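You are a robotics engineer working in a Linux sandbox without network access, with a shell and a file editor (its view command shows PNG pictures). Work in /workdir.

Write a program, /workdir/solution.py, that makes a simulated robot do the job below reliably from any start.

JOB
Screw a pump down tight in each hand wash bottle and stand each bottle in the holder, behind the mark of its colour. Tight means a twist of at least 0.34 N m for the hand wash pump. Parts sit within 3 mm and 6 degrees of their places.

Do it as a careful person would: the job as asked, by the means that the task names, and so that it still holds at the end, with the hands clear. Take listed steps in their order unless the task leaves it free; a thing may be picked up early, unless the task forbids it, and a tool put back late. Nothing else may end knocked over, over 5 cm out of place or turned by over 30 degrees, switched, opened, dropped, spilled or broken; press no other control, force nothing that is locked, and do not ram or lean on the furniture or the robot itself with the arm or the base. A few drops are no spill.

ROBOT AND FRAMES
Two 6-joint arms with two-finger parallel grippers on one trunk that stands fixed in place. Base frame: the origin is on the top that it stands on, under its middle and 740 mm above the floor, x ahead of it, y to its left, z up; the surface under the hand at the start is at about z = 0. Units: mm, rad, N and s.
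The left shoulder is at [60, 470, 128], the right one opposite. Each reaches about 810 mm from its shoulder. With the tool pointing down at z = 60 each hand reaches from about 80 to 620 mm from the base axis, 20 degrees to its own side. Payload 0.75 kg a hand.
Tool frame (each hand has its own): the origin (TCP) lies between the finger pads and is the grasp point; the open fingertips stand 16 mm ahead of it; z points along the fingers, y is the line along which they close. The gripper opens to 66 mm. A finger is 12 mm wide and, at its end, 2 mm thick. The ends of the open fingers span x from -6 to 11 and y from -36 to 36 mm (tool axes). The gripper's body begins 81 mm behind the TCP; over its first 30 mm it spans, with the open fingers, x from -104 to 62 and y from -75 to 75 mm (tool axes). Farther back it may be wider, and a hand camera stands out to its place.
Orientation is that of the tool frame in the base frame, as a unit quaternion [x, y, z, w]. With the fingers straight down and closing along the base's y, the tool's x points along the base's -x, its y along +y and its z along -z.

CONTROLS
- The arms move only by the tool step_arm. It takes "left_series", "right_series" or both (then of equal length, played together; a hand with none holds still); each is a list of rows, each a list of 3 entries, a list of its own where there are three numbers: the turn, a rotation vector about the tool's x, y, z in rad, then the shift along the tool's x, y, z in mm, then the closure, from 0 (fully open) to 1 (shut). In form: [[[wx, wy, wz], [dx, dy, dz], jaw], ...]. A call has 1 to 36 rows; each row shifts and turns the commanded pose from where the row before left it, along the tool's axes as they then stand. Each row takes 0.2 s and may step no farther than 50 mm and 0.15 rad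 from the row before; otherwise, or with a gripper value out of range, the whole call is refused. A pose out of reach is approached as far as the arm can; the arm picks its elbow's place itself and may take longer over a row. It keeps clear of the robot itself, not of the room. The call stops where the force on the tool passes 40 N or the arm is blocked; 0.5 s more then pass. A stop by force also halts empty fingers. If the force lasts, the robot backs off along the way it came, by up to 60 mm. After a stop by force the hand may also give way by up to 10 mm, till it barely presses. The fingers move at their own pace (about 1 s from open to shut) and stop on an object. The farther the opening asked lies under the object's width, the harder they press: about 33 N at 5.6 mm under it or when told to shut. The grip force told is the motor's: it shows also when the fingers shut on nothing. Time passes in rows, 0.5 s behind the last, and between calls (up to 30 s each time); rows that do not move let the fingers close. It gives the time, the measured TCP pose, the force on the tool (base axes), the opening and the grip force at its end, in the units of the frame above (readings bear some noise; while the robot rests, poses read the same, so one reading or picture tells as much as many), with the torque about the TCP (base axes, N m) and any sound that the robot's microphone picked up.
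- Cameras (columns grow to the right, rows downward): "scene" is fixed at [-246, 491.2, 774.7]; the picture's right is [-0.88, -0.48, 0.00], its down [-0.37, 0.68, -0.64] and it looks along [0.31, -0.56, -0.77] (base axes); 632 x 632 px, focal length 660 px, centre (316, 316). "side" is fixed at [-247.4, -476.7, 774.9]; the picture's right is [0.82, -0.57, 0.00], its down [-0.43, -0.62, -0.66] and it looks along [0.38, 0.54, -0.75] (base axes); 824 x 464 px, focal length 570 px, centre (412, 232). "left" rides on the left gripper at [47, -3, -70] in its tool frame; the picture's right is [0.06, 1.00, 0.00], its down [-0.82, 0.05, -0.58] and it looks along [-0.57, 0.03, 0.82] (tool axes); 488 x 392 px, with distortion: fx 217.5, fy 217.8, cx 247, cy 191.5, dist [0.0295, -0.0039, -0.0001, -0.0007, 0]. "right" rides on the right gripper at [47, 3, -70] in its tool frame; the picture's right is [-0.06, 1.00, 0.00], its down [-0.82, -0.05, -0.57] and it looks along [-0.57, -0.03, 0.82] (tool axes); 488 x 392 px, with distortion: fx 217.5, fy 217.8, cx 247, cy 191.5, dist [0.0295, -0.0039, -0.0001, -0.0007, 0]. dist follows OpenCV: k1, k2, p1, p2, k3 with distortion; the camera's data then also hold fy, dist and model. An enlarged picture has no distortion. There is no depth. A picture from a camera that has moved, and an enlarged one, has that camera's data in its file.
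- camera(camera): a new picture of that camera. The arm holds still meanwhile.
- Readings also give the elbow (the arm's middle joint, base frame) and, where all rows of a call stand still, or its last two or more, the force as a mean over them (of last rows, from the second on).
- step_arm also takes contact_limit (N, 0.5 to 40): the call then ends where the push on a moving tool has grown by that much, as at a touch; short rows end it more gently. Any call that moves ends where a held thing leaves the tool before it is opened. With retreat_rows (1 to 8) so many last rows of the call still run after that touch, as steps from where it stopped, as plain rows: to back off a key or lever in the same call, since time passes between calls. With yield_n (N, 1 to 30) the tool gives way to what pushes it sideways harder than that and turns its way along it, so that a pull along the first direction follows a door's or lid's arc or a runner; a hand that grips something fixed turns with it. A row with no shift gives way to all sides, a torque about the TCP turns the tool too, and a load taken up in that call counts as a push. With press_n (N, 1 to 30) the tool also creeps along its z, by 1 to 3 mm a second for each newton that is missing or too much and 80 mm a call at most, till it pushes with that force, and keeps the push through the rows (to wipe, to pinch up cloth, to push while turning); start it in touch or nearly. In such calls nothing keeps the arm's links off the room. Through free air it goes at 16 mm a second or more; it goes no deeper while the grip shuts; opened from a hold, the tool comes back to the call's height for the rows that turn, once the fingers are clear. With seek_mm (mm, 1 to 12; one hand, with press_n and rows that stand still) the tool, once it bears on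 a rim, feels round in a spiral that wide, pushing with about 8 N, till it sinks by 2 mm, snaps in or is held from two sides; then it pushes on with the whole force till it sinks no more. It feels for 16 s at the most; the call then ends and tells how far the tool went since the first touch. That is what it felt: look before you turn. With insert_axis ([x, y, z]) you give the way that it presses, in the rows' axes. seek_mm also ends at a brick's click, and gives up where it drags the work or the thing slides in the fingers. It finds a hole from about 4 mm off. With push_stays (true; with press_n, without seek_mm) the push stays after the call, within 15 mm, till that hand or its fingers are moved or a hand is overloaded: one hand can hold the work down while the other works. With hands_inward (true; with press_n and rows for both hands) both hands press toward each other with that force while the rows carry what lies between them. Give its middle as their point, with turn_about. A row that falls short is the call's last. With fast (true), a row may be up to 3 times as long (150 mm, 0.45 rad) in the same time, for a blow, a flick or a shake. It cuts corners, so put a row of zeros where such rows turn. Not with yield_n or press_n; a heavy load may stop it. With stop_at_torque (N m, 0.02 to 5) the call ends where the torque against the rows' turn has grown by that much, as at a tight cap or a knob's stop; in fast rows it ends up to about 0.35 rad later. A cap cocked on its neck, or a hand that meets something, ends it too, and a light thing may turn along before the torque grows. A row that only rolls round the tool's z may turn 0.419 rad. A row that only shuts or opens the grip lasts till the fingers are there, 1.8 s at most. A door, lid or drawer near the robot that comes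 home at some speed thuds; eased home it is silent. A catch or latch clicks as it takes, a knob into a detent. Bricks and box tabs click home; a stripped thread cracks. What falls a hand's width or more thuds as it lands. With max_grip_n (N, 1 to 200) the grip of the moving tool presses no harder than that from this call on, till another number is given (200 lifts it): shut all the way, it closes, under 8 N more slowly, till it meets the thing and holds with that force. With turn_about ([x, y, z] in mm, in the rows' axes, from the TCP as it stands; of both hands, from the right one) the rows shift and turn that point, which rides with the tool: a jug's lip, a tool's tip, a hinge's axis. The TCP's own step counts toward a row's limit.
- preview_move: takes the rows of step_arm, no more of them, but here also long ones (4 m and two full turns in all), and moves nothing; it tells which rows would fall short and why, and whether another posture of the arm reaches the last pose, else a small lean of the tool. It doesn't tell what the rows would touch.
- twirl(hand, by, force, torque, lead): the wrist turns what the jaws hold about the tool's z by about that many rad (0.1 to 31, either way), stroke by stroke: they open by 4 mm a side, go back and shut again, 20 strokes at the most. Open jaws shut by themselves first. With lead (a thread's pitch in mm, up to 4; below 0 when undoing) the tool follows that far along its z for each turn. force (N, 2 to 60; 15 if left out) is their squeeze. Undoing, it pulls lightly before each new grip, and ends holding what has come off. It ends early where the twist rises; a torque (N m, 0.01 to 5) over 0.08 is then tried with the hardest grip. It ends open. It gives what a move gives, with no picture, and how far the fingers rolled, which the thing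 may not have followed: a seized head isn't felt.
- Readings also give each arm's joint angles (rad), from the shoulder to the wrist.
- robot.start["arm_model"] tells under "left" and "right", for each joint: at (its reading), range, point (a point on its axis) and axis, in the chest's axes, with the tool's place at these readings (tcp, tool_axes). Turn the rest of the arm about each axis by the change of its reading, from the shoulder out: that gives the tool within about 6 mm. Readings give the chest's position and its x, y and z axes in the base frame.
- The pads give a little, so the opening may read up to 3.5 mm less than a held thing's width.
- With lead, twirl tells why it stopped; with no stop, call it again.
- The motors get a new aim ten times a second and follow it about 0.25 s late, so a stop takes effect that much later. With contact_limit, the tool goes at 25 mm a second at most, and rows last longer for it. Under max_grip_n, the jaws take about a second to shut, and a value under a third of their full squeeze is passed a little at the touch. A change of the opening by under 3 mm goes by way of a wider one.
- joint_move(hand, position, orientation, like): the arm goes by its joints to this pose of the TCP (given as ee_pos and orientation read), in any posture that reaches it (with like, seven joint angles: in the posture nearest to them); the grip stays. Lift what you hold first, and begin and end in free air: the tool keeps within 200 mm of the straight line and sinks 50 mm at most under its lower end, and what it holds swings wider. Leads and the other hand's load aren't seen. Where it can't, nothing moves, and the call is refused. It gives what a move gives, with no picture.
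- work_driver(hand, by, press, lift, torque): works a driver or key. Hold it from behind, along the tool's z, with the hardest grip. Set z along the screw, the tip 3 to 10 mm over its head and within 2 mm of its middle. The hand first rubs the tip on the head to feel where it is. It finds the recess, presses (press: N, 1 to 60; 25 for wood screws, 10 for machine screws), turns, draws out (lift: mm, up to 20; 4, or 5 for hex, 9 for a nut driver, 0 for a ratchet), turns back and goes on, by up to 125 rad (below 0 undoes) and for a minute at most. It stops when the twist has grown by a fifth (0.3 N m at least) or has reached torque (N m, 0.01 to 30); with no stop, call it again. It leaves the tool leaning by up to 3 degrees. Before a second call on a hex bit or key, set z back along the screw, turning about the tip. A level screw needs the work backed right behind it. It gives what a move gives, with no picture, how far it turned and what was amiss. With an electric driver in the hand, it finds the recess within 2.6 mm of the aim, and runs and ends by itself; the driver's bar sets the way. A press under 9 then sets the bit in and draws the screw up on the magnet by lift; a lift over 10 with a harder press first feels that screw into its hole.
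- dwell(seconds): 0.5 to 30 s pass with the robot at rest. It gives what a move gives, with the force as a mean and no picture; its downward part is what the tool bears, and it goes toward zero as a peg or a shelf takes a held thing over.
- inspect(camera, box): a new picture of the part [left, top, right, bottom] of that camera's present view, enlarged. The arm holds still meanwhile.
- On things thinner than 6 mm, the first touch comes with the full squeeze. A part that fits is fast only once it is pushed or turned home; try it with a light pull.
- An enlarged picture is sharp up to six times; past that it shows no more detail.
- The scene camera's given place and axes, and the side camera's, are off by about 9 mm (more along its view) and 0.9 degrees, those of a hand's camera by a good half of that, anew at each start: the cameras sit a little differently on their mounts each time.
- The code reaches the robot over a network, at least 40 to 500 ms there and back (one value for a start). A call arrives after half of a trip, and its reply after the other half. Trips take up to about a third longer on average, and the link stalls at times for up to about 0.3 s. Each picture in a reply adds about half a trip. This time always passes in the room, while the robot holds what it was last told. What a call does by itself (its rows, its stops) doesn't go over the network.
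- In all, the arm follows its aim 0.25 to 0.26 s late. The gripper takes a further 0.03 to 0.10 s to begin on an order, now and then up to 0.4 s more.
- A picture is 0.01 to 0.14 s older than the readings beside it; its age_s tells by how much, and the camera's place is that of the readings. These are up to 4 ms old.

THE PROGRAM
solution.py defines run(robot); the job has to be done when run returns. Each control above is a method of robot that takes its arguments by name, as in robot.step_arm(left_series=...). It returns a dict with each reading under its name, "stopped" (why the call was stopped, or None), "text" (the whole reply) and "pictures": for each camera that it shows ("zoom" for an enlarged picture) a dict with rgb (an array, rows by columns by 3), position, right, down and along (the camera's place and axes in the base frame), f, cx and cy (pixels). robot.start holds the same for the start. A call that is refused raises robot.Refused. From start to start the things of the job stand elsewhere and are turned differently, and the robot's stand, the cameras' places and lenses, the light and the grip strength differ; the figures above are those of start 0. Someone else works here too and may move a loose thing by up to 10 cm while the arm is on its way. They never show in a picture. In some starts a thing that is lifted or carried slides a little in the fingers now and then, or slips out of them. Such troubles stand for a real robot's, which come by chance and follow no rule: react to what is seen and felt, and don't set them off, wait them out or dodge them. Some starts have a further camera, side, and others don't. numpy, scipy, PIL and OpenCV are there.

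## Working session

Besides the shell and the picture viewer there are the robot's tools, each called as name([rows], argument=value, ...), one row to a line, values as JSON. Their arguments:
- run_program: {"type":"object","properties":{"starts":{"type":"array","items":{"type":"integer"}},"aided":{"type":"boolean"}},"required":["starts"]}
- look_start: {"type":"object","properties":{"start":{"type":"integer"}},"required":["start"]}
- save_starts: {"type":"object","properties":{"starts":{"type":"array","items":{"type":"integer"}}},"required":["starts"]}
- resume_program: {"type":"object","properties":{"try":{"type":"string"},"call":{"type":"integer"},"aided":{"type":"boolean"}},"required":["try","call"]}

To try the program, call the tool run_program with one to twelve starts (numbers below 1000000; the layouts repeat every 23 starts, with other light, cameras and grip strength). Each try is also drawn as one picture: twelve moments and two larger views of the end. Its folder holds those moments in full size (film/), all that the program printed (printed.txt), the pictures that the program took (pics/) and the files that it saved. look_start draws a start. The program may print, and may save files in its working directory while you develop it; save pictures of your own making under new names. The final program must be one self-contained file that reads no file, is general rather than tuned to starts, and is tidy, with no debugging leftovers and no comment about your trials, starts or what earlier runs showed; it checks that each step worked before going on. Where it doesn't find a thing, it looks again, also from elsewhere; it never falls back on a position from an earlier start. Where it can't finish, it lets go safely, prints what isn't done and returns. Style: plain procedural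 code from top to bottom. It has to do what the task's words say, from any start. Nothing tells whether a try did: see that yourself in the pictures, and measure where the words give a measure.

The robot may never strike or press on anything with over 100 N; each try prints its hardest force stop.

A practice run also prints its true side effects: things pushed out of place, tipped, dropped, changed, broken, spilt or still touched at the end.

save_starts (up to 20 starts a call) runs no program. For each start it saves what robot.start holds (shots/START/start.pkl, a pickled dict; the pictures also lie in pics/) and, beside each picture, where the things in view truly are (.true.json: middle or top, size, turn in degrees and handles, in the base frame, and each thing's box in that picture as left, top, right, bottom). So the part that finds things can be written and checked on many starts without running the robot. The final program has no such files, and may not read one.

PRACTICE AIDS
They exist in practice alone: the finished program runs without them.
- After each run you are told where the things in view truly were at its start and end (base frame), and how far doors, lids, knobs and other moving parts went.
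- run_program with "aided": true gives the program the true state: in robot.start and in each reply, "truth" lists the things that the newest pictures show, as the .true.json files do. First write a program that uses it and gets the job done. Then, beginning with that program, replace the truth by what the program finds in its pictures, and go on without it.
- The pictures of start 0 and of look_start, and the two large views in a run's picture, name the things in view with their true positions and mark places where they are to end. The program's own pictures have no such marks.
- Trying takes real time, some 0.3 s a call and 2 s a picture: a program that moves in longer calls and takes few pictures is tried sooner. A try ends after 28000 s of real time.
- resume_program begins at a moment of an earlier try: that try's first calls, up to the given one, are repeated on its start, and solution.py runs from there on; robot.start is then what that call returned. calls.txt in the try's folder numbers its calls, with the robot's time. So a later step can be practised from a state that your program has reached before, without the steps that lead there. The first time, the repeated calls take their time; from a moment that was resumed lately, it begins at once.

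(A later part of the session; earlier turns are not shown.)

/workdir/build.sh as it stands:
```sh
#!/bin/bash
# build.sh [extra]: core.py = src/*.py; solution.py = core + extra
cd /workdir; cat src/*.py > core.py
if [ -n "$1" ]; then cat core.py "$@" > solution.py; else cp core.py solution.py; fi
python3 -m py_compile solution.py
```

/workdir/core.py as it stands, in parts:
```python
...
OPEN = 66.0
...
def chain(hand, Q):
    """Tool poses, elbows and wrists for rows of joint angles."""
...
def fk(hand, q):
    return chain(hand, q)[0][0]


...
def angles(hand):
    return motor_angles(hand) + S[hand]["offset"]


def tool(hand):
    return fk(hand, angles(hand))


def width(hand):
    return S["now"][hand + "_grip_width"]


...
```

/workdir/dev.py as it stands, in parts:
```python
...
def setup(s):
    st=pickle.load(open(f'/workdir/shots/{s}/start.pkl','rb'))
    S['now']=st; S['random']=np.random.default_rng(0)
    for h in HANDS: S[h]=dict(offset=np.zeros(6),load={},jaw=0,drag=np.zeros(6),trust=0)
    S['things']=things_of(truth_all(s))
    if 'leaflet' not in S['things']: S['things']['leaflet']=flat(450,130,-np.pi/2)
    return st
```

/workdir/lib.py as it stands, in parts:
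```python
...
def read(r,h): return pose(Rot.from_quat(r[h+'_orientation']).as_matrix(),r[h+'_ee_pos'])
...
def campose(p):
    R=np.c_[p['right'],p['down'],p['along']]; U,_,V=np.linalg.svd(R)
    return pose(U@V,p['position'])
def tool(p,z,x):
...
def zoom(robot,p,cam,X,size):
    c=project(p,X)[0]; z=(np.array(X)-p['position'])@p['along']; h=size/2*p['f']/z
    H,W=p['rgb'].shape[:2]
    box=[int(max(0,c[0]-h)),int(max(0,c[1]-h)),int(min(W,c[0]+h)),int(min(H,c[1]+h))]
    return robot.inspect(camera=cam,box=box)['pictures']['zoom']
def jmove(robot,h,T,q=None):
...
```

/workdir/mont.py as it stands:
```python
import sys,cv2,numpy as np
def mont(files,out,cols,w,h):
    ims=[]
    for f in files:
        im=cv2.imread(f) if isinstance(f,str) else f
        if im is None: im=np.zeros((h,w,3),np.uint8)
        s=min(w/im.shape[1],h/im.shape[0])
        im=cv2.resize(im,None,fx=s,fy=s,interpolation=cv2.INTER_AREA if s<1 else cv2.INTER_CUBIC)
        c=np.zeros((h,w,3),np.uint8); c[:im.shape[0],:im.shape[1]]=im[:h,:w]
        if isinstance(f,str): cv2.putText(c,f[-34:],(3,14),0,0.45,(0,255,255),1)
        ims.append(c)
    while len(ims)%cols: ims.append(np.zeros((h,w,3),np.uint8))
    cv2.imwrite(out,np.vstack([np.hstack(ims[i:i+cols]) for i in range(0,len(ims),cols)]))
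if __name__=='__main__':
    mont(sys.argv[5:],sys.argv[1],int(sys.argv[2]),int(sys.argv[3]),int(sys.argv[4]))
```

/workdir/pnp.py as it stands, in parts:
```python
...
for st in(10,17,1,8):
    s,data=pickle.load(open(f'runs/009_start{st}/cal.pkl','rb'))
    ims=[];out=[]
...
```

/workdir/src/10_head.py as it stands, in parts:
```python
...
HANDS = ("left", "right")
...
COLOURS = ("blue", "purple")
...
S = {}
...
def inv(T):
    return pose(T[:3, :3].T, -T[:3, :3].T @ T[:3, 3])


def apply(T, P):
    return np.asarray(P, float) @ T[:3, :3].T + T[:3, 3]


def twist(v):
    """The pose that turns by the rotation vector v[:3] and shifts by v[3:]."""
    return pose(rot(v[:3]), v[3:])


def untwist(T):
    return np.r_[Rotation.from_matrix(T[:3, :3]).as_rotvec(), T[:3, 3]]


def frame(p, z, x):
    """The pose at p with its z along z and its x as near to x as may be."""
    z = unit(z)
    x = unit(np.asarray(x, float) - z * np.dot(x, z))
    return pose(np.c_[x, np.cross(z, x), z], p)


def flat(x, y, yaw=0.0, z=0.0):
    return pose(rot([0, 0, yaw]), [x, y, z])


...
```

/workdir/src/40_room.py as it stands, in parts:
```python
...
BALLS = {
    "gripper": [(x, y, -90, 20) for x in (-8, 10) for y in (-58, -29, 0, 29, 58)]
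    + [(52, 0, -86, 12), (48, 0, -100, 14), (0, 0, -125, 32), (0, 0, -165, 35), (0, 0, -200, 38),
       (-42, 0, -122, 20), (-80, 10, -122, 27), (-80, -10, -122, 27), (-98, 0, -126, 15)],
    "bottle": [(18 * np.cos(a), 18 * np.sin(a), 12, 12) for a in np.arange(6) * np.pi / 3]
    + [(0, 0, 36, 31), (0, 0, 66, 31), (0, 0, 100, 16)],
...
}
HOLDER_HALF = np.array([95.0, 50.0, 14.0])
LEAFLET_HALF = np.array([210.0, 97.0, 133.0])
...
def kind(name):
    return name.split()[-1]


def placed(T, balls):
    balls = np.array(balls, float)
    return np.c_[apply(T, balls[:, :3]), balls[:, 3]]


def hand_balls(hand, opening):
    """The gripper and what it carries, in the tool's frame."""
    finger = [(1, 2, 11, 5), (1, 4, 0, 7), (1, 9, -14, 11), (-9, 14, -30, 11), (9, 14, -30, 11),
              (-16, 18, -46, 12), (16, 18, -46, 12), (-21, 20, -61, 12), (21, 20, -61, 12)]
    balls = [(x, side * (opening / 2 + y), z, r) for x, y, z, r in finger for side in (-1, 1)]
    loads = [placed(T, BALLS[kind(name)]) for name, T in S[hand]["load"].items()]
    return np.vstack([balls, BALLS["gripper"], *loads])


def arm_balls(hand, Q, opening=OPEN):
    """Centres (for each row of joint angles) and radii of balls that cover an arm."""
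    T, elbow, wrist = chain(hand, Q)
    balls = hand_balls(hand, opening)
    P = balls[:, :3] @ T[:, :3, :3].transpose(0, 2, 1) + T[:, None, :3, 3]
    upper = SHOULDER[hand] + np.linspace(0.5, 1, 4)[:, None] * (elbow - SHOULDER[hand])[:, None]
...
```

View /workdir/v/a.png

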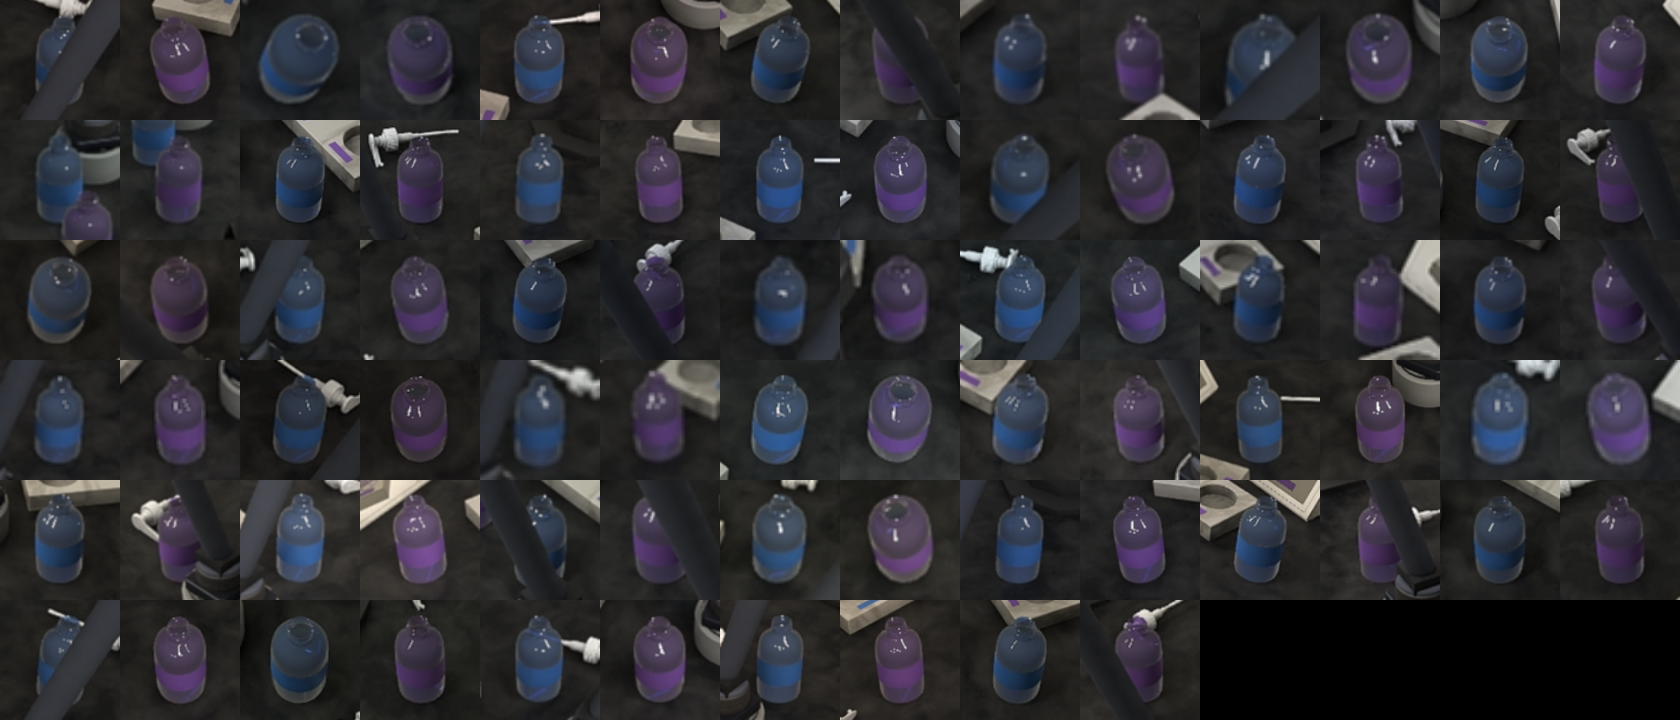

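View /workdir/v/b.png

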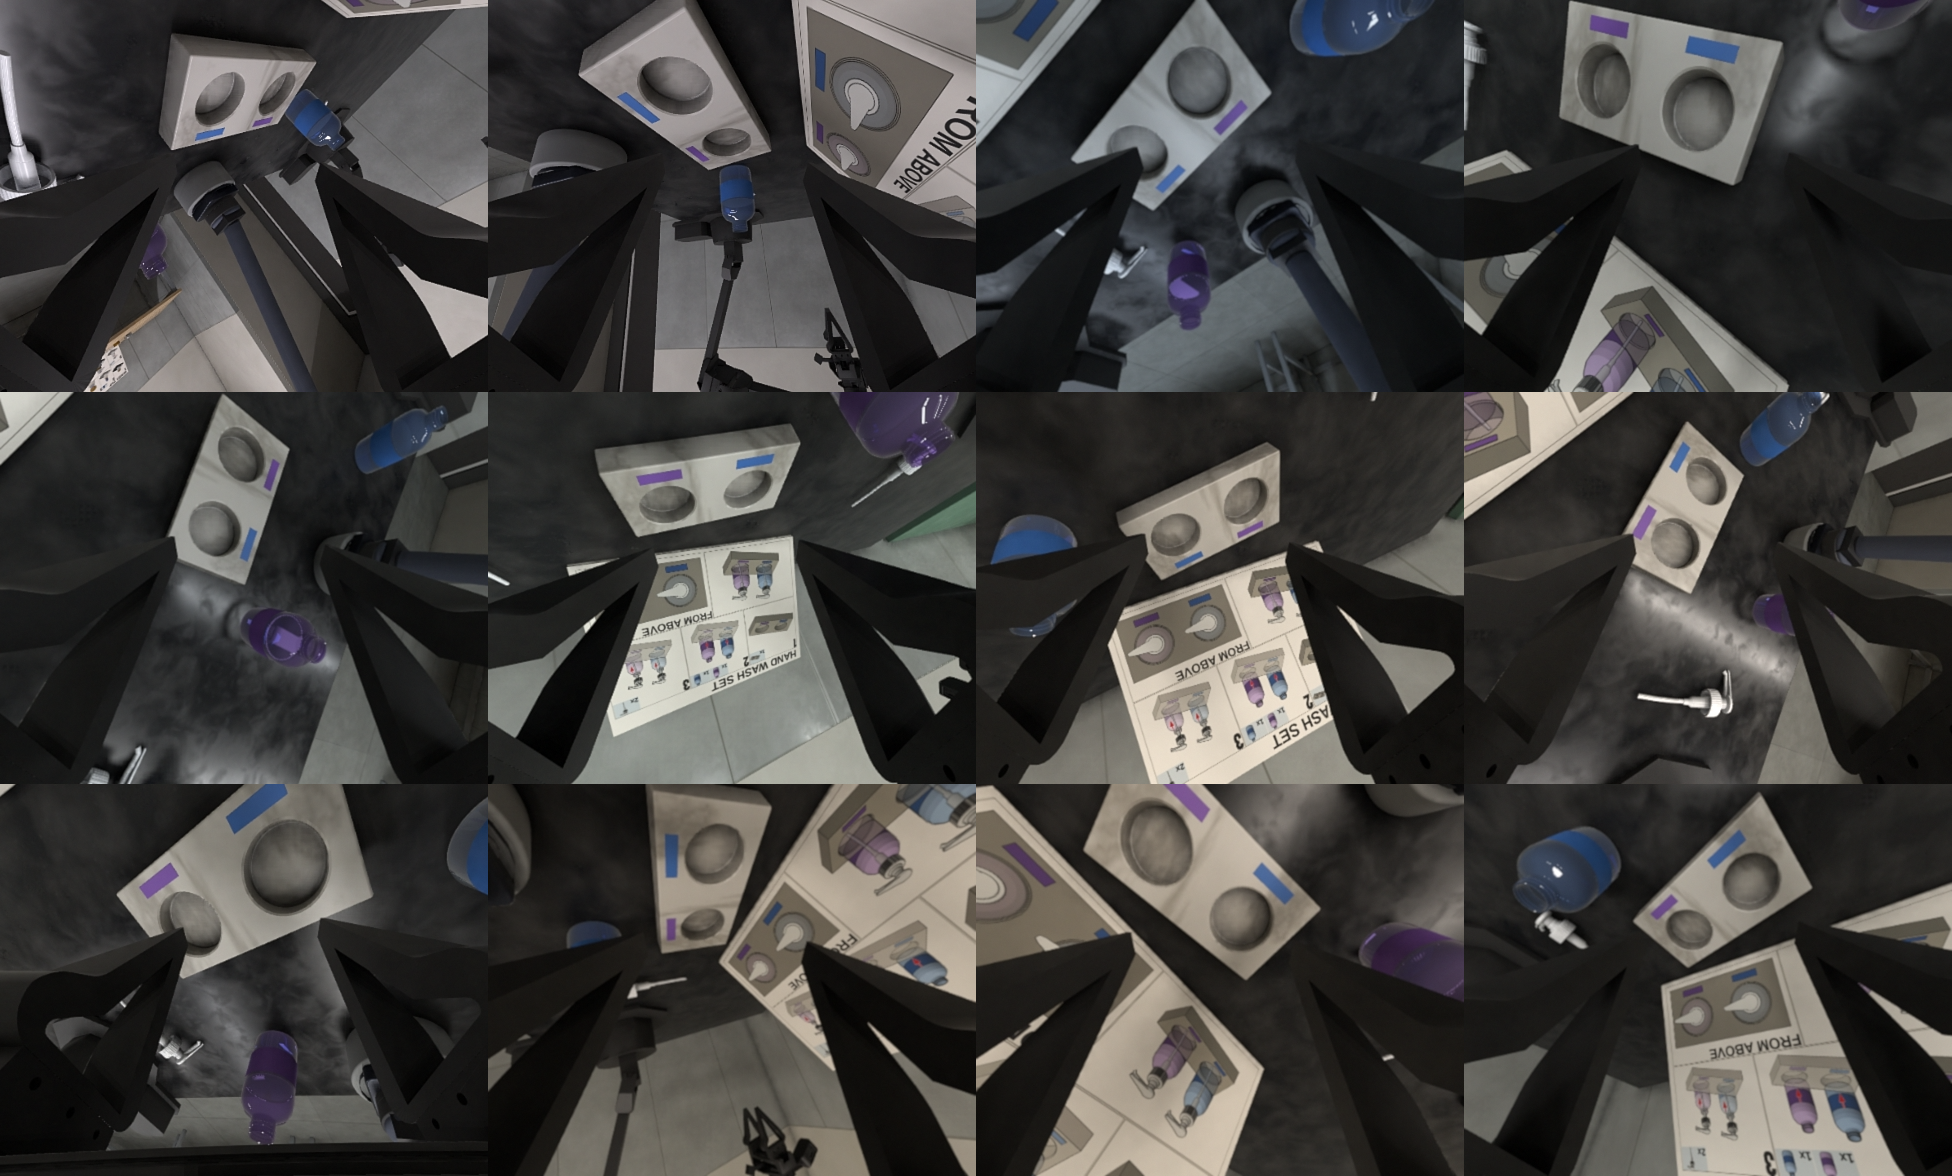

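```bash
cd /workdir && cat > src/50_see.py <<'E'
# ---------------------------------------------------------------- pictures

def given_eye(data):
    return frame(data["position"], data["along"], data["right"])


def eye(camera):
    """Where a camera truly is now."""
    return tool(camera) @ S[camera]["mount"] if camera in HANDS else S["fixed"][camera]


def pixels(view, P):
    C = apply(inv(view["eye"]), P)
    xy = C[..., :2] / np.maximum(C[..., 2:], 1.0)
    if "dist" in view:
        r2 = np.minimum((xy ** 2).sum(-1, keepdims=True), 4)
        xy = xy * (1 + view["dist"][0] * r2 + view["dist"][1] * r2 ** 2)
    return xy * [view["f"], view.get("fy", view["f"])] + [view["cx"] - 0.5, view["cy"] - 0.5]


def blank_view(camera, at=None):
    """A view without a picture: the camera as it stands, or with its arm at those joint angles."""
    view = dict(S["lens"][camera], camera=camera, eye=eye(camera))
    mast = [(-160 * t, 0, 90 + 470 * t, 25) for t in np.arange(0, 1.3, 0.05)]
    blockers = [mast, [(0, 0, 30, 50), (0, 0, 70, 50)]]
    for hand in HANDS:
        q = angles(hand) if at is None or hand != camera else at
        P, radii = arm_balls(hand, q, width(hand), loaded=False)
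        blockers.append(np.c_[P[0], radii + 1.5][:2 * len(FINGER) if hand == camera else None])
        if hand == camera:
            view.update(angles=q - S[hand]["offset"], eye=fk(hand, q) @ S[hand]["mount"])
    view["blockers"] = np.vstack(blockers)
    return view


def developed(view, data):
    """The view with a picture's lens data and with the cues that the things show in."""
    view = {key: view[key] for key in ("camera", "eye", "angles", "blockers") if key in view}
    view.update({key: data[key] for key in ("rgb", "f", "fy", "cx", "cy", "dist") if key in data})
    r, g, b = cv2.split(cv2.GaussianBlur(data["rgb"].astype(np.float32), (0, 0), 0.8))
    view.update(light=(r + g + b) / 3, white=np.minimum(np.minimum(r, g), b),
                blue=(g + b) / 2 - r, purple=(r + b) / 2 - g)
    return view


def picture(camera, points=None):
    """A new view; with points, enlarged to the part that holds them."""
    view = blank_view(camera)
    if points is not None:
        size = np.array(view["rgb"].shape[1::-1])
        uv = np.clip(pixels(view, points), 0, size)
        half = np.clip((uv.max(0) - uv.min(0)) / 2, size.min() / 12, size / 2)
        centre = np.clip((uv.max(0) + uv.min(0)) / 2, half, size - half)
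        box = np.r_[centre - half, centre + half].round().astype(int).tolist()
        return developed(view, S["robot"].inspect(camera=camera, box=box)["pictures"]["zoom"])
    return developed(view, S["robot"].camera(camera=camera)["pictures"][camera])


def visible(view, P, own=()):
    """Which points lie in the picture and are hidden by nothing but the things named in own."""
    uv, size = pixels(view, P), view["rgb"].shape[1::-1]
    seen = (uv > 3).all(1) & (uv < np.subtract(size, 4)).all(1)
    balls = np.vstack([view["blockers"]] + [placed(where(name), BALLS[kind(name)]) for name in S["things"]
                                            if kind(name) in BALLS and name not in own])
    origin = view["eye"][:3, 3]
    length = np.linalg.norm(P - origin, axis=1, keepdims=True)
    to_balls = balls[:, :3] - origin
    along = (P - origin) / length @ to_balls.T
    off2 = (to_balls ** 2).sum(1) - along ** 2
    seen &= ~((off2 < balls[:, 3] ** 2) & (along > 0) & (along < length + 2)).any(1)
    return seen & ((P - origin) @ view["eye"][:3, 2] > 10)


def sample(image, uv):
    uv = uv.astype(np.float32)
    return cv2.remap(image, uv[..., 0], uv[..., 1], cv2.INTER_LINEAR, borderMode=cv2.BORDER_REPLICATE)


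# ---------------------------------------------------------------- the things' shapes

def rings(*profile):
    """Points on level circles, each given as (radius, z) or (radius, z, x, y)."""
    a = np.arange(40) * np.pi / 20
    return np.vstack([np.c_[x + r * np.cos(a), y + r * np.sin(a), np.full(40, z)]
                      for r, z, x, y in (np.r_[ring, 0, 0][:4] for ring in profile)])


def oblong(x, y, half_x, half_y, z):
    return np.array([[x + i * half_x, y + j * half_y, z] for i in (-1, 1) for j in (-1, 1)], float)


POCKETS = {"blue": np.array([-47.5, 6.7]), "purple": np.array([47.5, 6.7])}
POCKET_FLOOR, NECK_TOP, COLLAR_HALF = 7.0, 112.0, 8.3
PUMP_PARTS = [
    rings((15.8, -8.3), (15.8, 6.8), (14.5, 8.3)),
    rings((12, 23.3), (12, 27), (10.5, 28.2)),
    rings((10.2, 8), (10.2, 12)),
    rings((6.5, 12), (6.5, 23)),
    np.array([[x, side * y, z] for x, y, z in ((5, 8, 27.5), (5, 8, 23.5), (43, 2.3, 27), (43, 2.3, 25))
              for side in (-1, 1)], float),
    rings((6.2, -8), (6.2, -30), (3.4, -33)),
    rings((3.1, -33), (3.1, -41)),
    rings((2.3, -41), (2.3, -61, 0.6, 0)),
    rings((2.3, -61, 0.6, 0), (2.3, -81, 2, 0)),
    rings((2.3, -81, 2, 0), (2.3, -99.5, 4, 0)),
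]
BOTTLE_PARTS = [
    rings((29, 31), (29, 72), (28.2, 78), (25.8, 84), (21.5, 90), (14, 95)),
    rings((12.3, 96), (12.3, NECK_TOP)),
]


def shape(name):
    """A thing as groups of convex parts. A group's outline is an edge in its cue, of that sign."""
    if name == "holder":
        groups = [([oblong(0, 0, 94.7, 49.7, 27.5)], "light", 1)]
        for colour, (x, y) in POCKETS.items():
            groups += [([oblong(x, -36, 20, 5.5, 28.2)], colour, 1), ([rings((30.4, 26.5, x, y))], "light", -1)]
        return groups
    if name == "leaflet":
        return [([np.r_[oblong(0, -97, 210, 0, 2), oblong(0, 63, 210, 0, 265)]], "white", 1)]
    return [(PUMP_PARTS, "white", 1)] if kind(name) == "pump" else [(BOTTLE_PARTS, name.split()[0], 1)]


def corners(name, T, margin):
    """Points round a thing, that far out from it."""
    P = apply(T, np.vstack([part for parts, _, _ in shape(name) for part in parts]))
    return np.vstack([P + margin * side * axis for axis in np.eye(3) for side in (-1, 1)])


def outline(view, T, parts, spacing=2.5):
    """Points along the outline that parts make together in a view, with its outward normals."""
    points, normals, hulls = [], [], []
    for P in parts:
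        uv = pixels(view, apply(T, P))
        a = cv2.convexHull(uv.astype(np.float32), returnPoints=False).ravel()
        b = np.roll(a, -1)
        along = np.r_[0, np.cumsum(np.linalg.norm(P[b] - P[a], axis=1) + 1e-6)]
        count = int(np.clip(along[-1] / spacing, 6, 120))
        s = (np.arange(count) + 0.5) * along[-1] / count
        i = np.searchsorted(along, s) - 1
        d = uv[b] - uv[a]
        out = np.c_[d[:, 1], -d[:, 0]] / (np.linalg.norm(d, axis=1, keepdims=True) + 1e-9)
        points.append(P[a[i]] + (P[b[i]] - P[a[i]]) * ((s - along[i]) / np.diff(along)[i])[:, None])
        normals.append(out[i])
        hulls.append((out, (out * uv[a]).sum(1)))
    owner = np.repeat(np.arange(len(parts)), [len(P) for P in points])
    points, normals = np.vstack(points), np.vstack(normals)
    beside = pixels(view, apply(T, points)) + 2 * normals
    keep = np.all([(owner == k) | ((beside @ out.T - limit).max(1) > 0) for k, (out, limit) in enumerate(hulls)], 0)
    return points[keep], normals[keep]


def edges(view, name, T, reach, own=()):
    """The edges within reach (mm) of a thing's outline: model points, normals, pixels, weights, scale."""
    found = []
    for parts, cue, sign in shape(name):
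        X, n = outline(view, T, parts)
        seen = visible(view, apply(T, X), (name, *own))
        if not seen.any():
            continue
        X, n = X[seen], n[seen]
        uv = pixels(view, apply(T, X))
        scale = view["f"] / apply(inv(view["eye"]) @ T, X)[:, 2]
        stride = np.maximum(reach * scale, 2.0) / 10
        s = np.arange(-14, 15)
        profile = sign * sample(view[cue], uv[:, None] + n[:, None] * (stride[:, None] * s)[..., None])
        sums = np.cumsum(profile, 1)
        drop = (2 * sums[:, 3:-3] - sums[:, :-6] - sums[:, 6:] - profile[:, 3:-3]) / 3 - profile[:, 3:-3] * 0
        drop = (sums[:, 2:-4] - sums[:, :-6] + profile[:, :-6] - sums[:, 6:] + sums[:, 3:-3]) / 3
        s = s[3:-3]
        k = np.argmax(drop[:, 1:-1] * np.exp(-0.5 * (s[1:-1] / 10) ** 2), 1) + 1
        a, b, c = (drop[np.arange(len(k)), k + j] for j in (-1, 0, 1))
        offset = (s[k] + np.clip(0.5 * (a - c) / np.minimum(a - 2 * b + c, -1e-6), -1, 1)) * stride
        least = 1.0 if cue in COLOURS else 2.0 if sign < 0 else 4.0
        weight = np.clip(b / least / 2 - 0.5, 0, 1) * (b >= np.maximum(a, c))
        found.append(np.c_[X, n, uv + n * offset[:, None], weight, scale])
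    return np.vstack(found) if found else np.zeros((0, 9))


def fit(views, name, T, spread, reaches=(6, 4, 2.5, 1.5, 1.5), own=()):
    """Shifts and turns a thing, by about spread at most, till its outline lies on the views' edges.

    Returns the pose, the share of the visible outline that was found, the number of points in
    view and the information matrix.
    """
    start, prior = T, 1 / np.maximum(spread, 1e-6) ** 2
    for reach in reaches:
        rows = [edges(view, name, T, reach, own) for view in views]
        E = np.vstack(rows)
        if len(E) < 12:
            return T, 0.0, len(E), None

        def misses(pose_):
            uv = np.vstack([pixels(view, apply(pose_, e[:, :3])) for view, e in zip(views, rows)])
            return ((uv - E[:, 5:7]) * E[:, 3:5]).sum(1) / np.minimum(E[:, 8], 2.5)

        for _ in range(3):
            r = misses(T)
            J = np.array([(misses(T @ twist(d)) - r) / d.sum() for d in np.diag([1e-4] * 3 + [1e-2] * 3)]).T
            w = E[:, 7] / (1 + (r * np.minimum(E[:, 8], 2.5) / np.maximum(reach * E[:, 8] / 3, 0.6)) ** 2)
            A = J.T @ (J * w[:, None])
            T = T @ twist(-np.linalg.solve(A + np.diag(prior), J.T @ (w * r) + prior * untwist(inv(start) @ T)))
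    near = np.abs(misses(T)) * np.minimum(E[:, 8], 2.5) < np.maximum(0.9 * E[:, 8], 1.0)
    return T, (near * E[:, 7]).mean(), len(E), A


E
python3 - <<'E'
import re
p='/workdir/src/50_see.py'; s=open(p).read()
s=s.replace("        drop = (2 * sums[:, 3:-3] - sums[:, :-6] - sums[:, 6:] - profile[:, 3:-3]) / 3 - profile[:, 3:-3] * 0\n","")
s=s.replace("""        sums = np.cumsum(profile, 1)
        drop = (sums[:, 2:-4] - sums[:, :-6] + profile[:, :-6] - sums[:, 6:] + sums[:, 3:-3]) / 3
""","""        drop = cv2.filter2D(profile, -1, np.array([[1, 1.2, 0.8, 0, -0.8, -1.2, -1]]) / 3)[:, 3:-3]
""")
open(p,'w').write(s)
p='/workdir/src/40_room.py'; s=open(p).read()
s=s.replace('''def hand_balls(hand, opening):
    """The gripper and what it carries, in the tool's frame."""
    finger = [(1, 2, 11, 5), (1, 4, 0, 7), (1, 9, -14, 11), (-9, 14, -30, 11), (9, 14, -30, 11),
              (-16, 18, -46, 12), (16, 18, -46, 12), (-21, 20, -61, 12), (21, 20, -61, 12)]
    balls = [(x, side * (opening / 2 + y), z, r) for x, y, z, r in finger for side in (-1, 1)]
    loads = [placed(T, BALLS[kind(name)]) for name, T in S[hand]["load"].items()]
    return np.vstack([balls, BALLS["gripper"], *loads])


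def arm_balls(hand, Q, opening=OPEN):
    """Centres (for each row of joint angles) and radii of balls that cover an arm."""
    T, elbow, wrist = chain(hand, Q)
    balls = hand_balls(hand, opening)
''','''def where(name):
    """A thing's pose, also while it is carried."""
    for hand in HANDS:
        if name in S[hand]["load"]:
            return tool(hand) @ S[hand]["load"][name]
    return S["things"][name]


def arm_balls(hand, Q, opening=OPEN, loaded=True):
    """Centres (for each row of joint angles) and radii of balls that cover an arm and its load."""
    T, elbow, wrist = chain(hand, Q)
    fingers = [(x, side * (opening / 2 + y), z, r) for x, y, z, r in FINGER for side in (-1, 1)]
    loads = [placed(held, BALLS[kind(name)]) for name, held in S[hand]["load"].items() if loaded]
    balls = np.vstack([fingers, BALLS["gripper"], *loads])
''')
s=s.replace('''HOLDER_HALF =''','''FINGER = [(1, 2, 11, 5), (1, 4, 0, 7), (1, 9, -14, 11), (-9, 14, -30, 11), (9, 14, -30, 11),
          (-16, 18, -46, 12), (16, 18, -46, 12), (-21, 20, -61, 12), (21, 20, -61, 12)]
HOLDER_HALF =''',1)
open(p,'w').write(s)
E
./build.sh; cat >> dev.py <<'E'
MOUNT={'left':frame([47.3,-2.9,-70.8],[-0.574,0.035,0.818],[0.0605,0.998,0]),'right':frame([47.2,2.6,-70.4],[-0.574,-0.034,0.818],[-0.06,0.998,0])}
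def setup_cams(st):
    S['lens']=st['pictures']; S['fixed']={c:given_eye(p) for c,p in st['pictures'].items() if c not in HANDS}
    for h in HANDS: S[h]['mount']=MOUNT[h]
def draw(view,name,T,im=None,k=1,reach=1.5,own=()):
    if im is None: im=cv2.resize(view['rgb'][...,::-1].copy(),None,fx=k,fy=k,interpolation=cv2.INTER_CUBIC)
    E=edges(view,name,T,reach,own)
    for e,u in zip(E,pixels(view,apply(T,E[:,:3]))):
        good=e[7]>.3 and abs((u-e[5:7])@e[3:5])<max(.9*e[8],1)
        cv2.circle(im,tuple((np.clip((u+.5)*k-.5,-1e4,1e4)*16).astype(int).tolist()),14,(0,255,0) if good else (0,0,255),-1,cv2.LINE_AA,4)
    return im
E
cat > t.py <<'E'
from dev import *
from mont import mont
s,data=pickle.load(open('runs/009_start17/cal.pkl','rb'))
setup(17); setup_cams(s); ims=[]
for d in data[2::5]:
    S['now']=d['r']; v=developed(blank_view(d['h']),d['p'])
    H=flat(*d['H']['centre'][:2],np.radians(d['H']['yaw']))
    t=time.time(); T,sh,n,A=fit([v],'holder',H,[.1]*3+[30]*3,(20,14,9,6,4,2.5,1.5,1.5))
    print(d['h'],round(sh,2),n,untwist(inv(H)@T),round(time.time()-t,2))
    im=draw(v,'holder',T)
    U,V=np.meshgrid(np.arange(4,488,8),np.arange(4,392,8)); P=apply(v['eye'],np.c_[(U.ravel()-247)/217.5,(V.ravel()-191.5)/217.5,np.ones(U.size)]*150)
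    for u in pixels(v,P)[~visible(v,P)]: cv2.circle(im,tuple(u.astype(int).tolist()),1,(255,0,255),-1)
    ims.append(im)
mont(ims,'v/a.png',4,488,392)
E
python3 t.py
```

```text
left 0.53 342 [-0.03 -0.01  0.04  4.43 -2.39  3.05] 0.16
left 0.6 330 [-0.03 -0.    0.04  5.51  0.7   3.97] 0.16
left 0.5 240 [-0.02 -0.02  0.05  4.2  -1.21  2.69] 0.14
left 0.61 352 [-0.03  0.    0.03  3.71 -3.43  3.28] 0.16
left 0.55 345 [-0.03 -0.01  0.04  5.16 -3.32  5.49] 0.14
left 0.44 273 [ 0.02 -0.    0.04  1.11 -3.77  0.25] 0.15
right 0.57 315 [-0.    0.01 -0.02 -5.09 -5.04  3.34] 0.17
right 0.63 337 [-0.01 -0.01 -0.02  4.53  1.99 -4.64] 0.17
right 0.54 346 [-0.02  0.   -0.01  1.52 -2.67 -3.82] 0.17
right 0.65 347 [-0.    0.02 -0.02 -5.42 -0.39 -0.2 ] 0.18
right 0.55 306 [-0.01  0.01 -0.01 -2.25 -8.89  1.93] 0.19
right 0.62 324 [-0.    0.01 -0.01  7.54 -2.71 -4.68] 0.17
```

View /workdir/v/a.png

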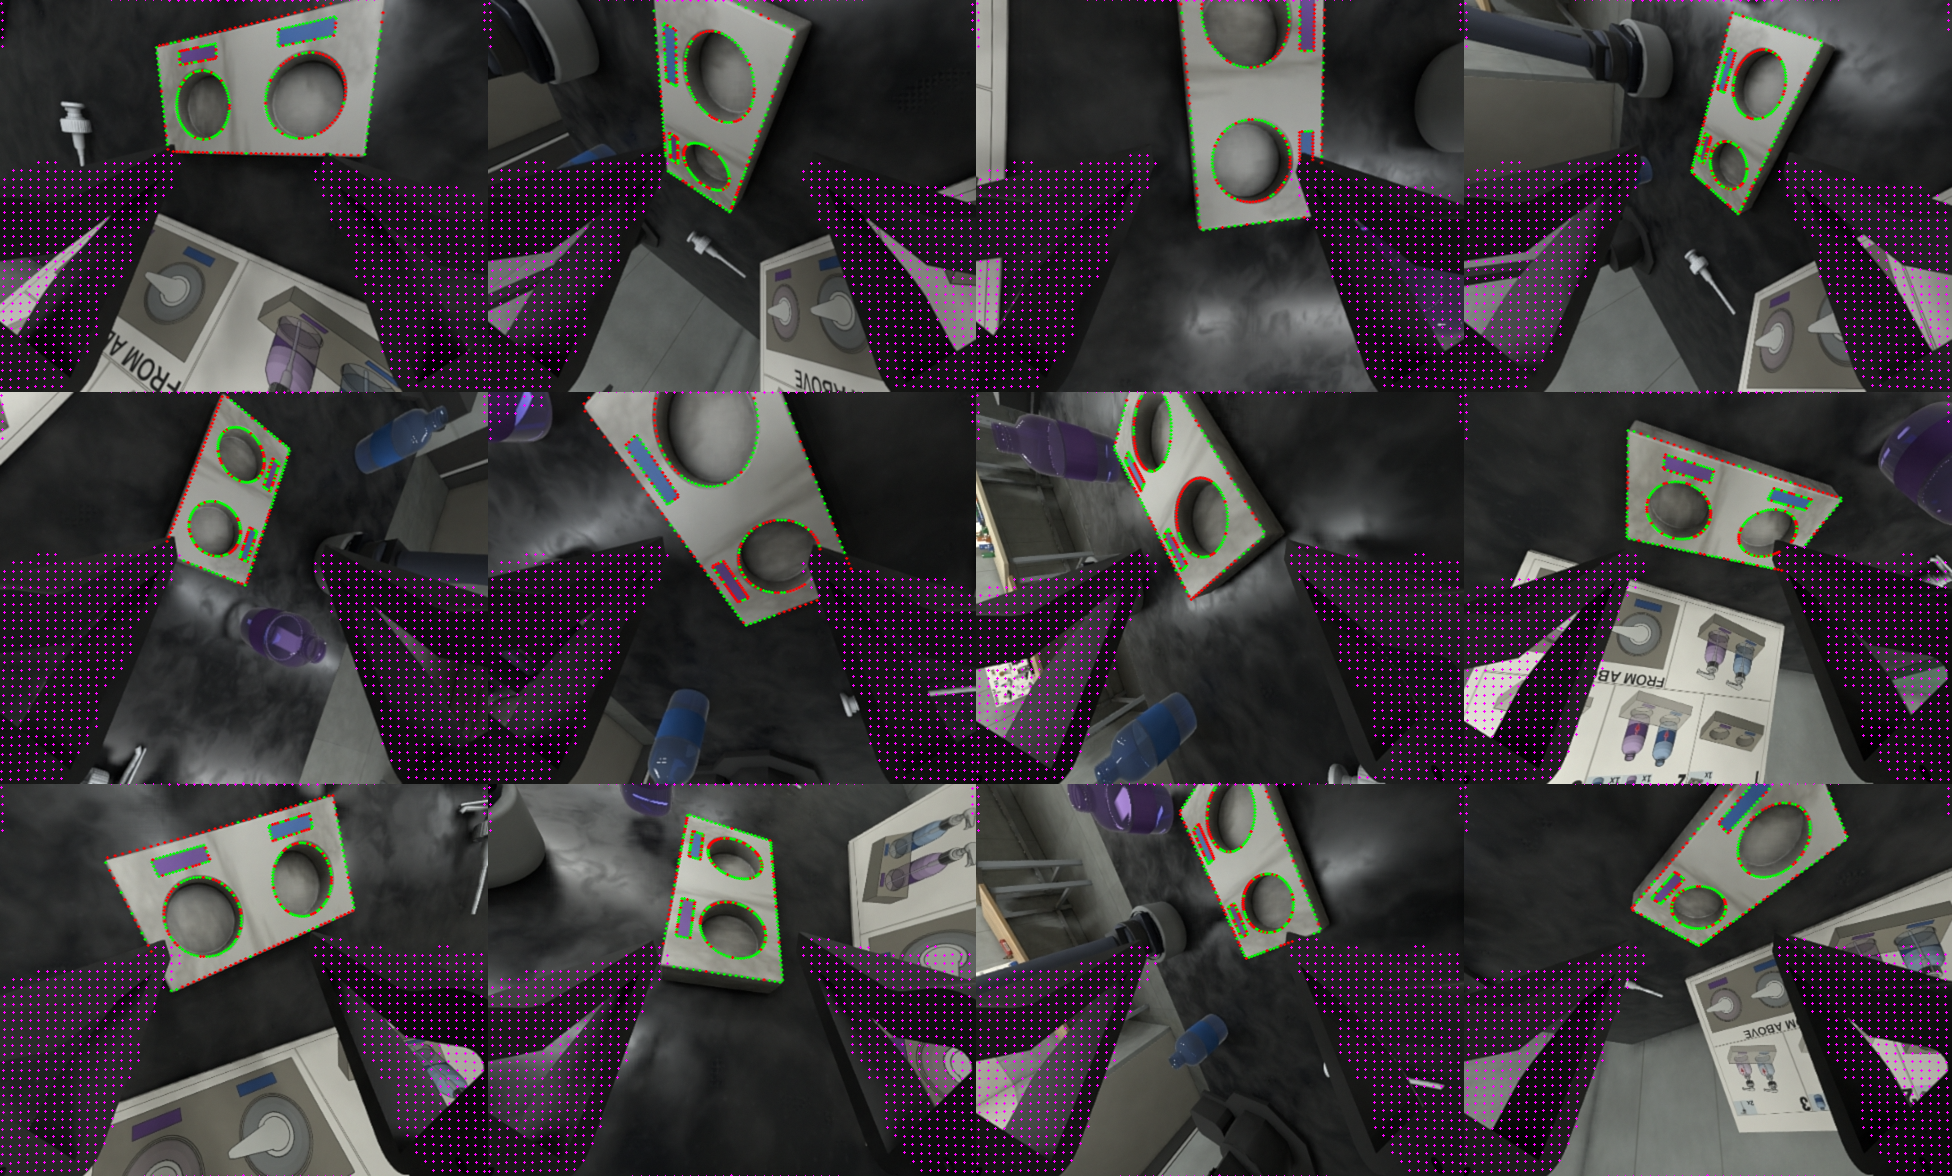

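```bash
cd /workdir && python3 - <<'E'
p='/workdir/src/50_see.py'; s=open(p).read()
a=s.index("        stride = np.maximum(reach * scale, 2.0) / 10"); b=s.index("        found.append(np.c_[X, n")
s=s[:a]+'''        window = np.maximum(reach * scale, 2.0)
        stride, s = np.maximum(window / 10, 0.5), np.arange(-14, 15)
        profile = sign * sample(view[cue], uv[:, None] + n[:, None] * np.outer(stride, s)[..., None])
        drop = cv2.filter2D(profile, -1, np.array([[1, 1.2, 0.8, 0, -0.8, -1.2, -1]]) / 3)[:, 3:-3]
        a, b, c, s = drop[:, :-2], drop[:, 1:-1], drop[:, 2:], s[4:-4]
        peaks = b * (b >= np.maximum(a, c)) * np.exp(-0.5 * np.outer(stride / window, s) ** 2)
        best = np.arange(len(X)), peaks.argmax(1)
        offset = (s[best[1]] + np.clip(0.5 * (a - c) / np.minimum(a - 2 * b + c, -1e-6), -1, 1)[best]) * stride
        least = 1.0 if cue in COLOURS else 2.0 if sign < 0 else 4.0
        weight = np.clip(peaks[best] / least / 2 - 0.5, 0, 1)
'''+s[b:]
open(p,'w').write(s)
E
cat > src/60_cal.py <<'E'
# ---------------------------------------------------------------- learning where the hands truly are

def solve_arms(sightings):
    """Finds the joints' offsets, the hand cameras' mounts and the holder's place together.

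    A sighting is (hand, motor angles, the holder's pose in the camera's frame, its weights, and
    the number of times that the holder had been moved by then).
    """
    places = 1 + max(s[4] for s in sightings)
    spread = np.r_[([0.02, 0.012, 0.012, 0.05, 0.015, 0.05] + [0.01] * 3 + [6.0] * 3) * 2, [1, 300, 300] * places]
    holder = S["things"]["holder"]

    def misses(v):
        out = []
        for i, hand in enumerate(HANDS):
            mine = [s for s in sightings if s[0] == hand]
            if not mine:
                continue
            eyes = chain(hand, np.array([s[1] for s in mine]) + v[12 * i:12 * i + 6])[0]
            eyes = eyes @ S[hand]["drawn mount"] @ twist(v[12 * i + 6:12 * i + 12])
            truth = np.array([holder @ flat(x, y, yaw) for yaw, x, y in v[24:].reshape(-1, 3)])
            D = np.linalg.inv(eyes @ np.array([s[2] for s in mine])) @ truth[[s[4] for s in mine]]
            d = np.c_[Rotation.from_matrix(D[:, :3, :3]).as_rotvec(), D[:, :3, 3]]
            out.append(np.einsum("nij,nj->ni", np.array([s[3] for s in mine]), d).ravel())
        return np.concatenate(out + [v / spread])

    v = least_squares(misses, np.zeros(len(spread)), x_scale=spread, loss="soft_l1", max_nfev=25).x
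    v = least_squares(misses, v, x_scale=spread, loss="cauchy", f_scale=2.5, max_nfev=25).x
    for i, hand in enumerate(HANDS):
        S[hand]["offset"] = v[12 * i:12 * i + 6]
        S[hand]["mount"] = S[hand]["drawn mount"] @ twist(v[12 * i + 6:12 * i + 12])
    S["things"]["holder"] = holder @ flat(v[-2], v[-1], v[-3])
    return np.sqrt((misses(v)[:6 * len(sightings)].reshape(-1, 6) ** 2).mean(1))


def sighting(view, T, information, era):
    floor = np.diag([0.001] * 3 + [0.3] * 3) ** 2
    weights = np.linalg.cholesky(np.linalg.inv(0.3 * np.linalg.inv(information + 1e-3 * np.eye(6)) + floor)).T
    return view["camera"], view["angles"], inv(view["eye"]) @ T, weights, era


E
./build.sh; cat > t.py <<'E'
from dev import *
from mont import mont
ALL=[]
for st in (10,17,1,8):
    s,data=pickle.load(open(f'runs/009_start{st}/cal.pkl','rb'))
    setup(st); setup_cams(s); sg=[]; V=[]
    for h in HANDS: S[h]['drawn mount']=MOUNT[h]
    H0=None; era=-1
    for d in data:
        S['now']=d['r']; v=developed(blank_view(d['h']),d['p'])
        H=flat(*d['H']['centre'][:2],np.radians(d['H']['yaw']))
        if H0 is None or np.abs(H-H0).max()>2: era+=1; H0=H
        T,sh,n,A=fit([v],'holder',H,[.1]*3+[30]*3,(20,14,9,6,4,2.5,1.5,1.5))
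        if sh>0.6: sg.append(sighting(v,T,A,era)); V.append((v,T,era))
        else: print('  low',round(sh,2),n)
    sg.sort(key=lambda s:s[0]); t=time.time(); r=solve_arms(sg)
    print(st,era,round(time.time()-t,1),np.median(r),r.max(),untwist(inv(H)@S['things']['holder']))
    for h in HANDS: print('  ',S[h]['offset']*1e3,untwist(inv(MOUNT[h])@S[h]['mount'])*[57,57,57,1,1,1])
    for v,T,e in V:
        if e==era:
            v['eye']=fk(v['camera'],v['angles']+S[v['camera']]['offset'])@S[v['camera']]['mount']
            ALL.append((v['eye'],{k:v[k] for k in('f','fy','cx','cy','dist','eye')},S['things']['holder'],edges(v,'holder',S['things']['holder'],1.5)))
pickle.dump(ALL,open('all.pkl','wb'))
E
python3 t.py; cat > t2.py <<'E'
from dev import *
ALL=pickle.load(open('all.pkl','rb'))
def model(X,p):
    X=X.copy(); top=X[:,2]==27.5; mark=np.isclose(X[:,2],28.2); pk=np.isclose(X[:,2],26.5); sx=np.sign(X[:,0])
    X[top]=X[top]*[1+p[0]/94.7,1+p[1]/49.7,1]+[0,0,p[2]]
    c=np.c_[47.5*sx,-36+0*sx,28.2+0*sx]; X[mark]=(c+(X-c)*[1+p[3]/20,1+p[4]/5.5,1]+np.c_[p[5]*sx,p[6]+0*sx,p[7]+0*sx])[mark]
    c=np.c_[47.5*sx,6.7+0*sx,26.5+0*sx]; X[pk]=(c+(X-c)*(1+p[8]/30.4)+np.c_[p[9]*sx,p[10]+0*sx,p[11]+0*sx])[pk]
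    return X
def res(p):
    return np.concatenate([((pixels(v,apply(H@twist(np.r_[0,0,0,0,0,0.]),model(E[:,:3],p)))-E[:,5:7])*E[:,3:5]).sum(1)*E[:,7] for _,v,H,E in ALL])
sol=least_squares(res,np.zeros(12),loss='cauchy',f_scale=.5); print(sol.x,np.median(np.abs(res(0*sol.x))),np.median(np.abs(res(sol.x))))
E
python3 t2.py
```

```text
10 0 0.7 1.492683767968208 2.985878779779359 [ 0.    0.   -0.   -1.48 -6.2   0.  ]
   [ 14.62   8.83   5.42 -32.8    4.67  -6.27] [ 0.03 -0.1  -0.05 -0.3  -2.93 -4.49]
   [  7.09  -2.34   6.01 -15.52  11.15 -10.9 ] [-0.17  0.05 -0.02  2.09  1.68  4.08]
17 0 1.4 1.2326330064522533 2.64131346529136 [ 0.    0.   -0.01 -1.66 -2.49  0.  ]
   [ 10.69  -1.54   2.81 -28.36   2.62 -26.59] [-0.1   0.07  0.14 -1.5   0.04 -1.47]
   [  7.88  -2.72   4.82  -9.9  -10.68  -0.81] [-0.25 -0.02 -0.05  4.17 -0.7  -4.93]
  low 0.3 345
  low 0.16 352
1 0 1.2 1.6669781594475355 3.170518440496935 [ 0.    0.   -0.    2.1  -3.93  0.  ]
   [-26.33  -2.73   5.34  40.32  -0.34 -49.35] [ 0.31 -0.44 -0.19  3.26  3.07 -6.07]
   [-32.29 -11.27   7.54  74.49   5.28  69.78] [ -0.74   0.08   0.24  -2.77   4.99 -10.21]
8 0 1.2 1.0648726769147636 2.345050840491557 [ 0.    0.   -0.01  0.59 -1.58  0.  ]
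   [  1.99  -0.74   5.12  11.09 -15.76  14.54] [ 0.06 -0.01 -0.08  4.09 -2.48  5.52]
   [-8.17  0.36  2.85 17.56  7.58 48.71] [-0.6  -0.23 -0.01 -2.81  2.09  1.81]
[-0.08  0.05 -0.07 -0.11 -0.16  0.02 -0.34  0.12 -0.06 -0.04 -0.29 -0.01] 0.37754301333663126 0.3133537837730577
```

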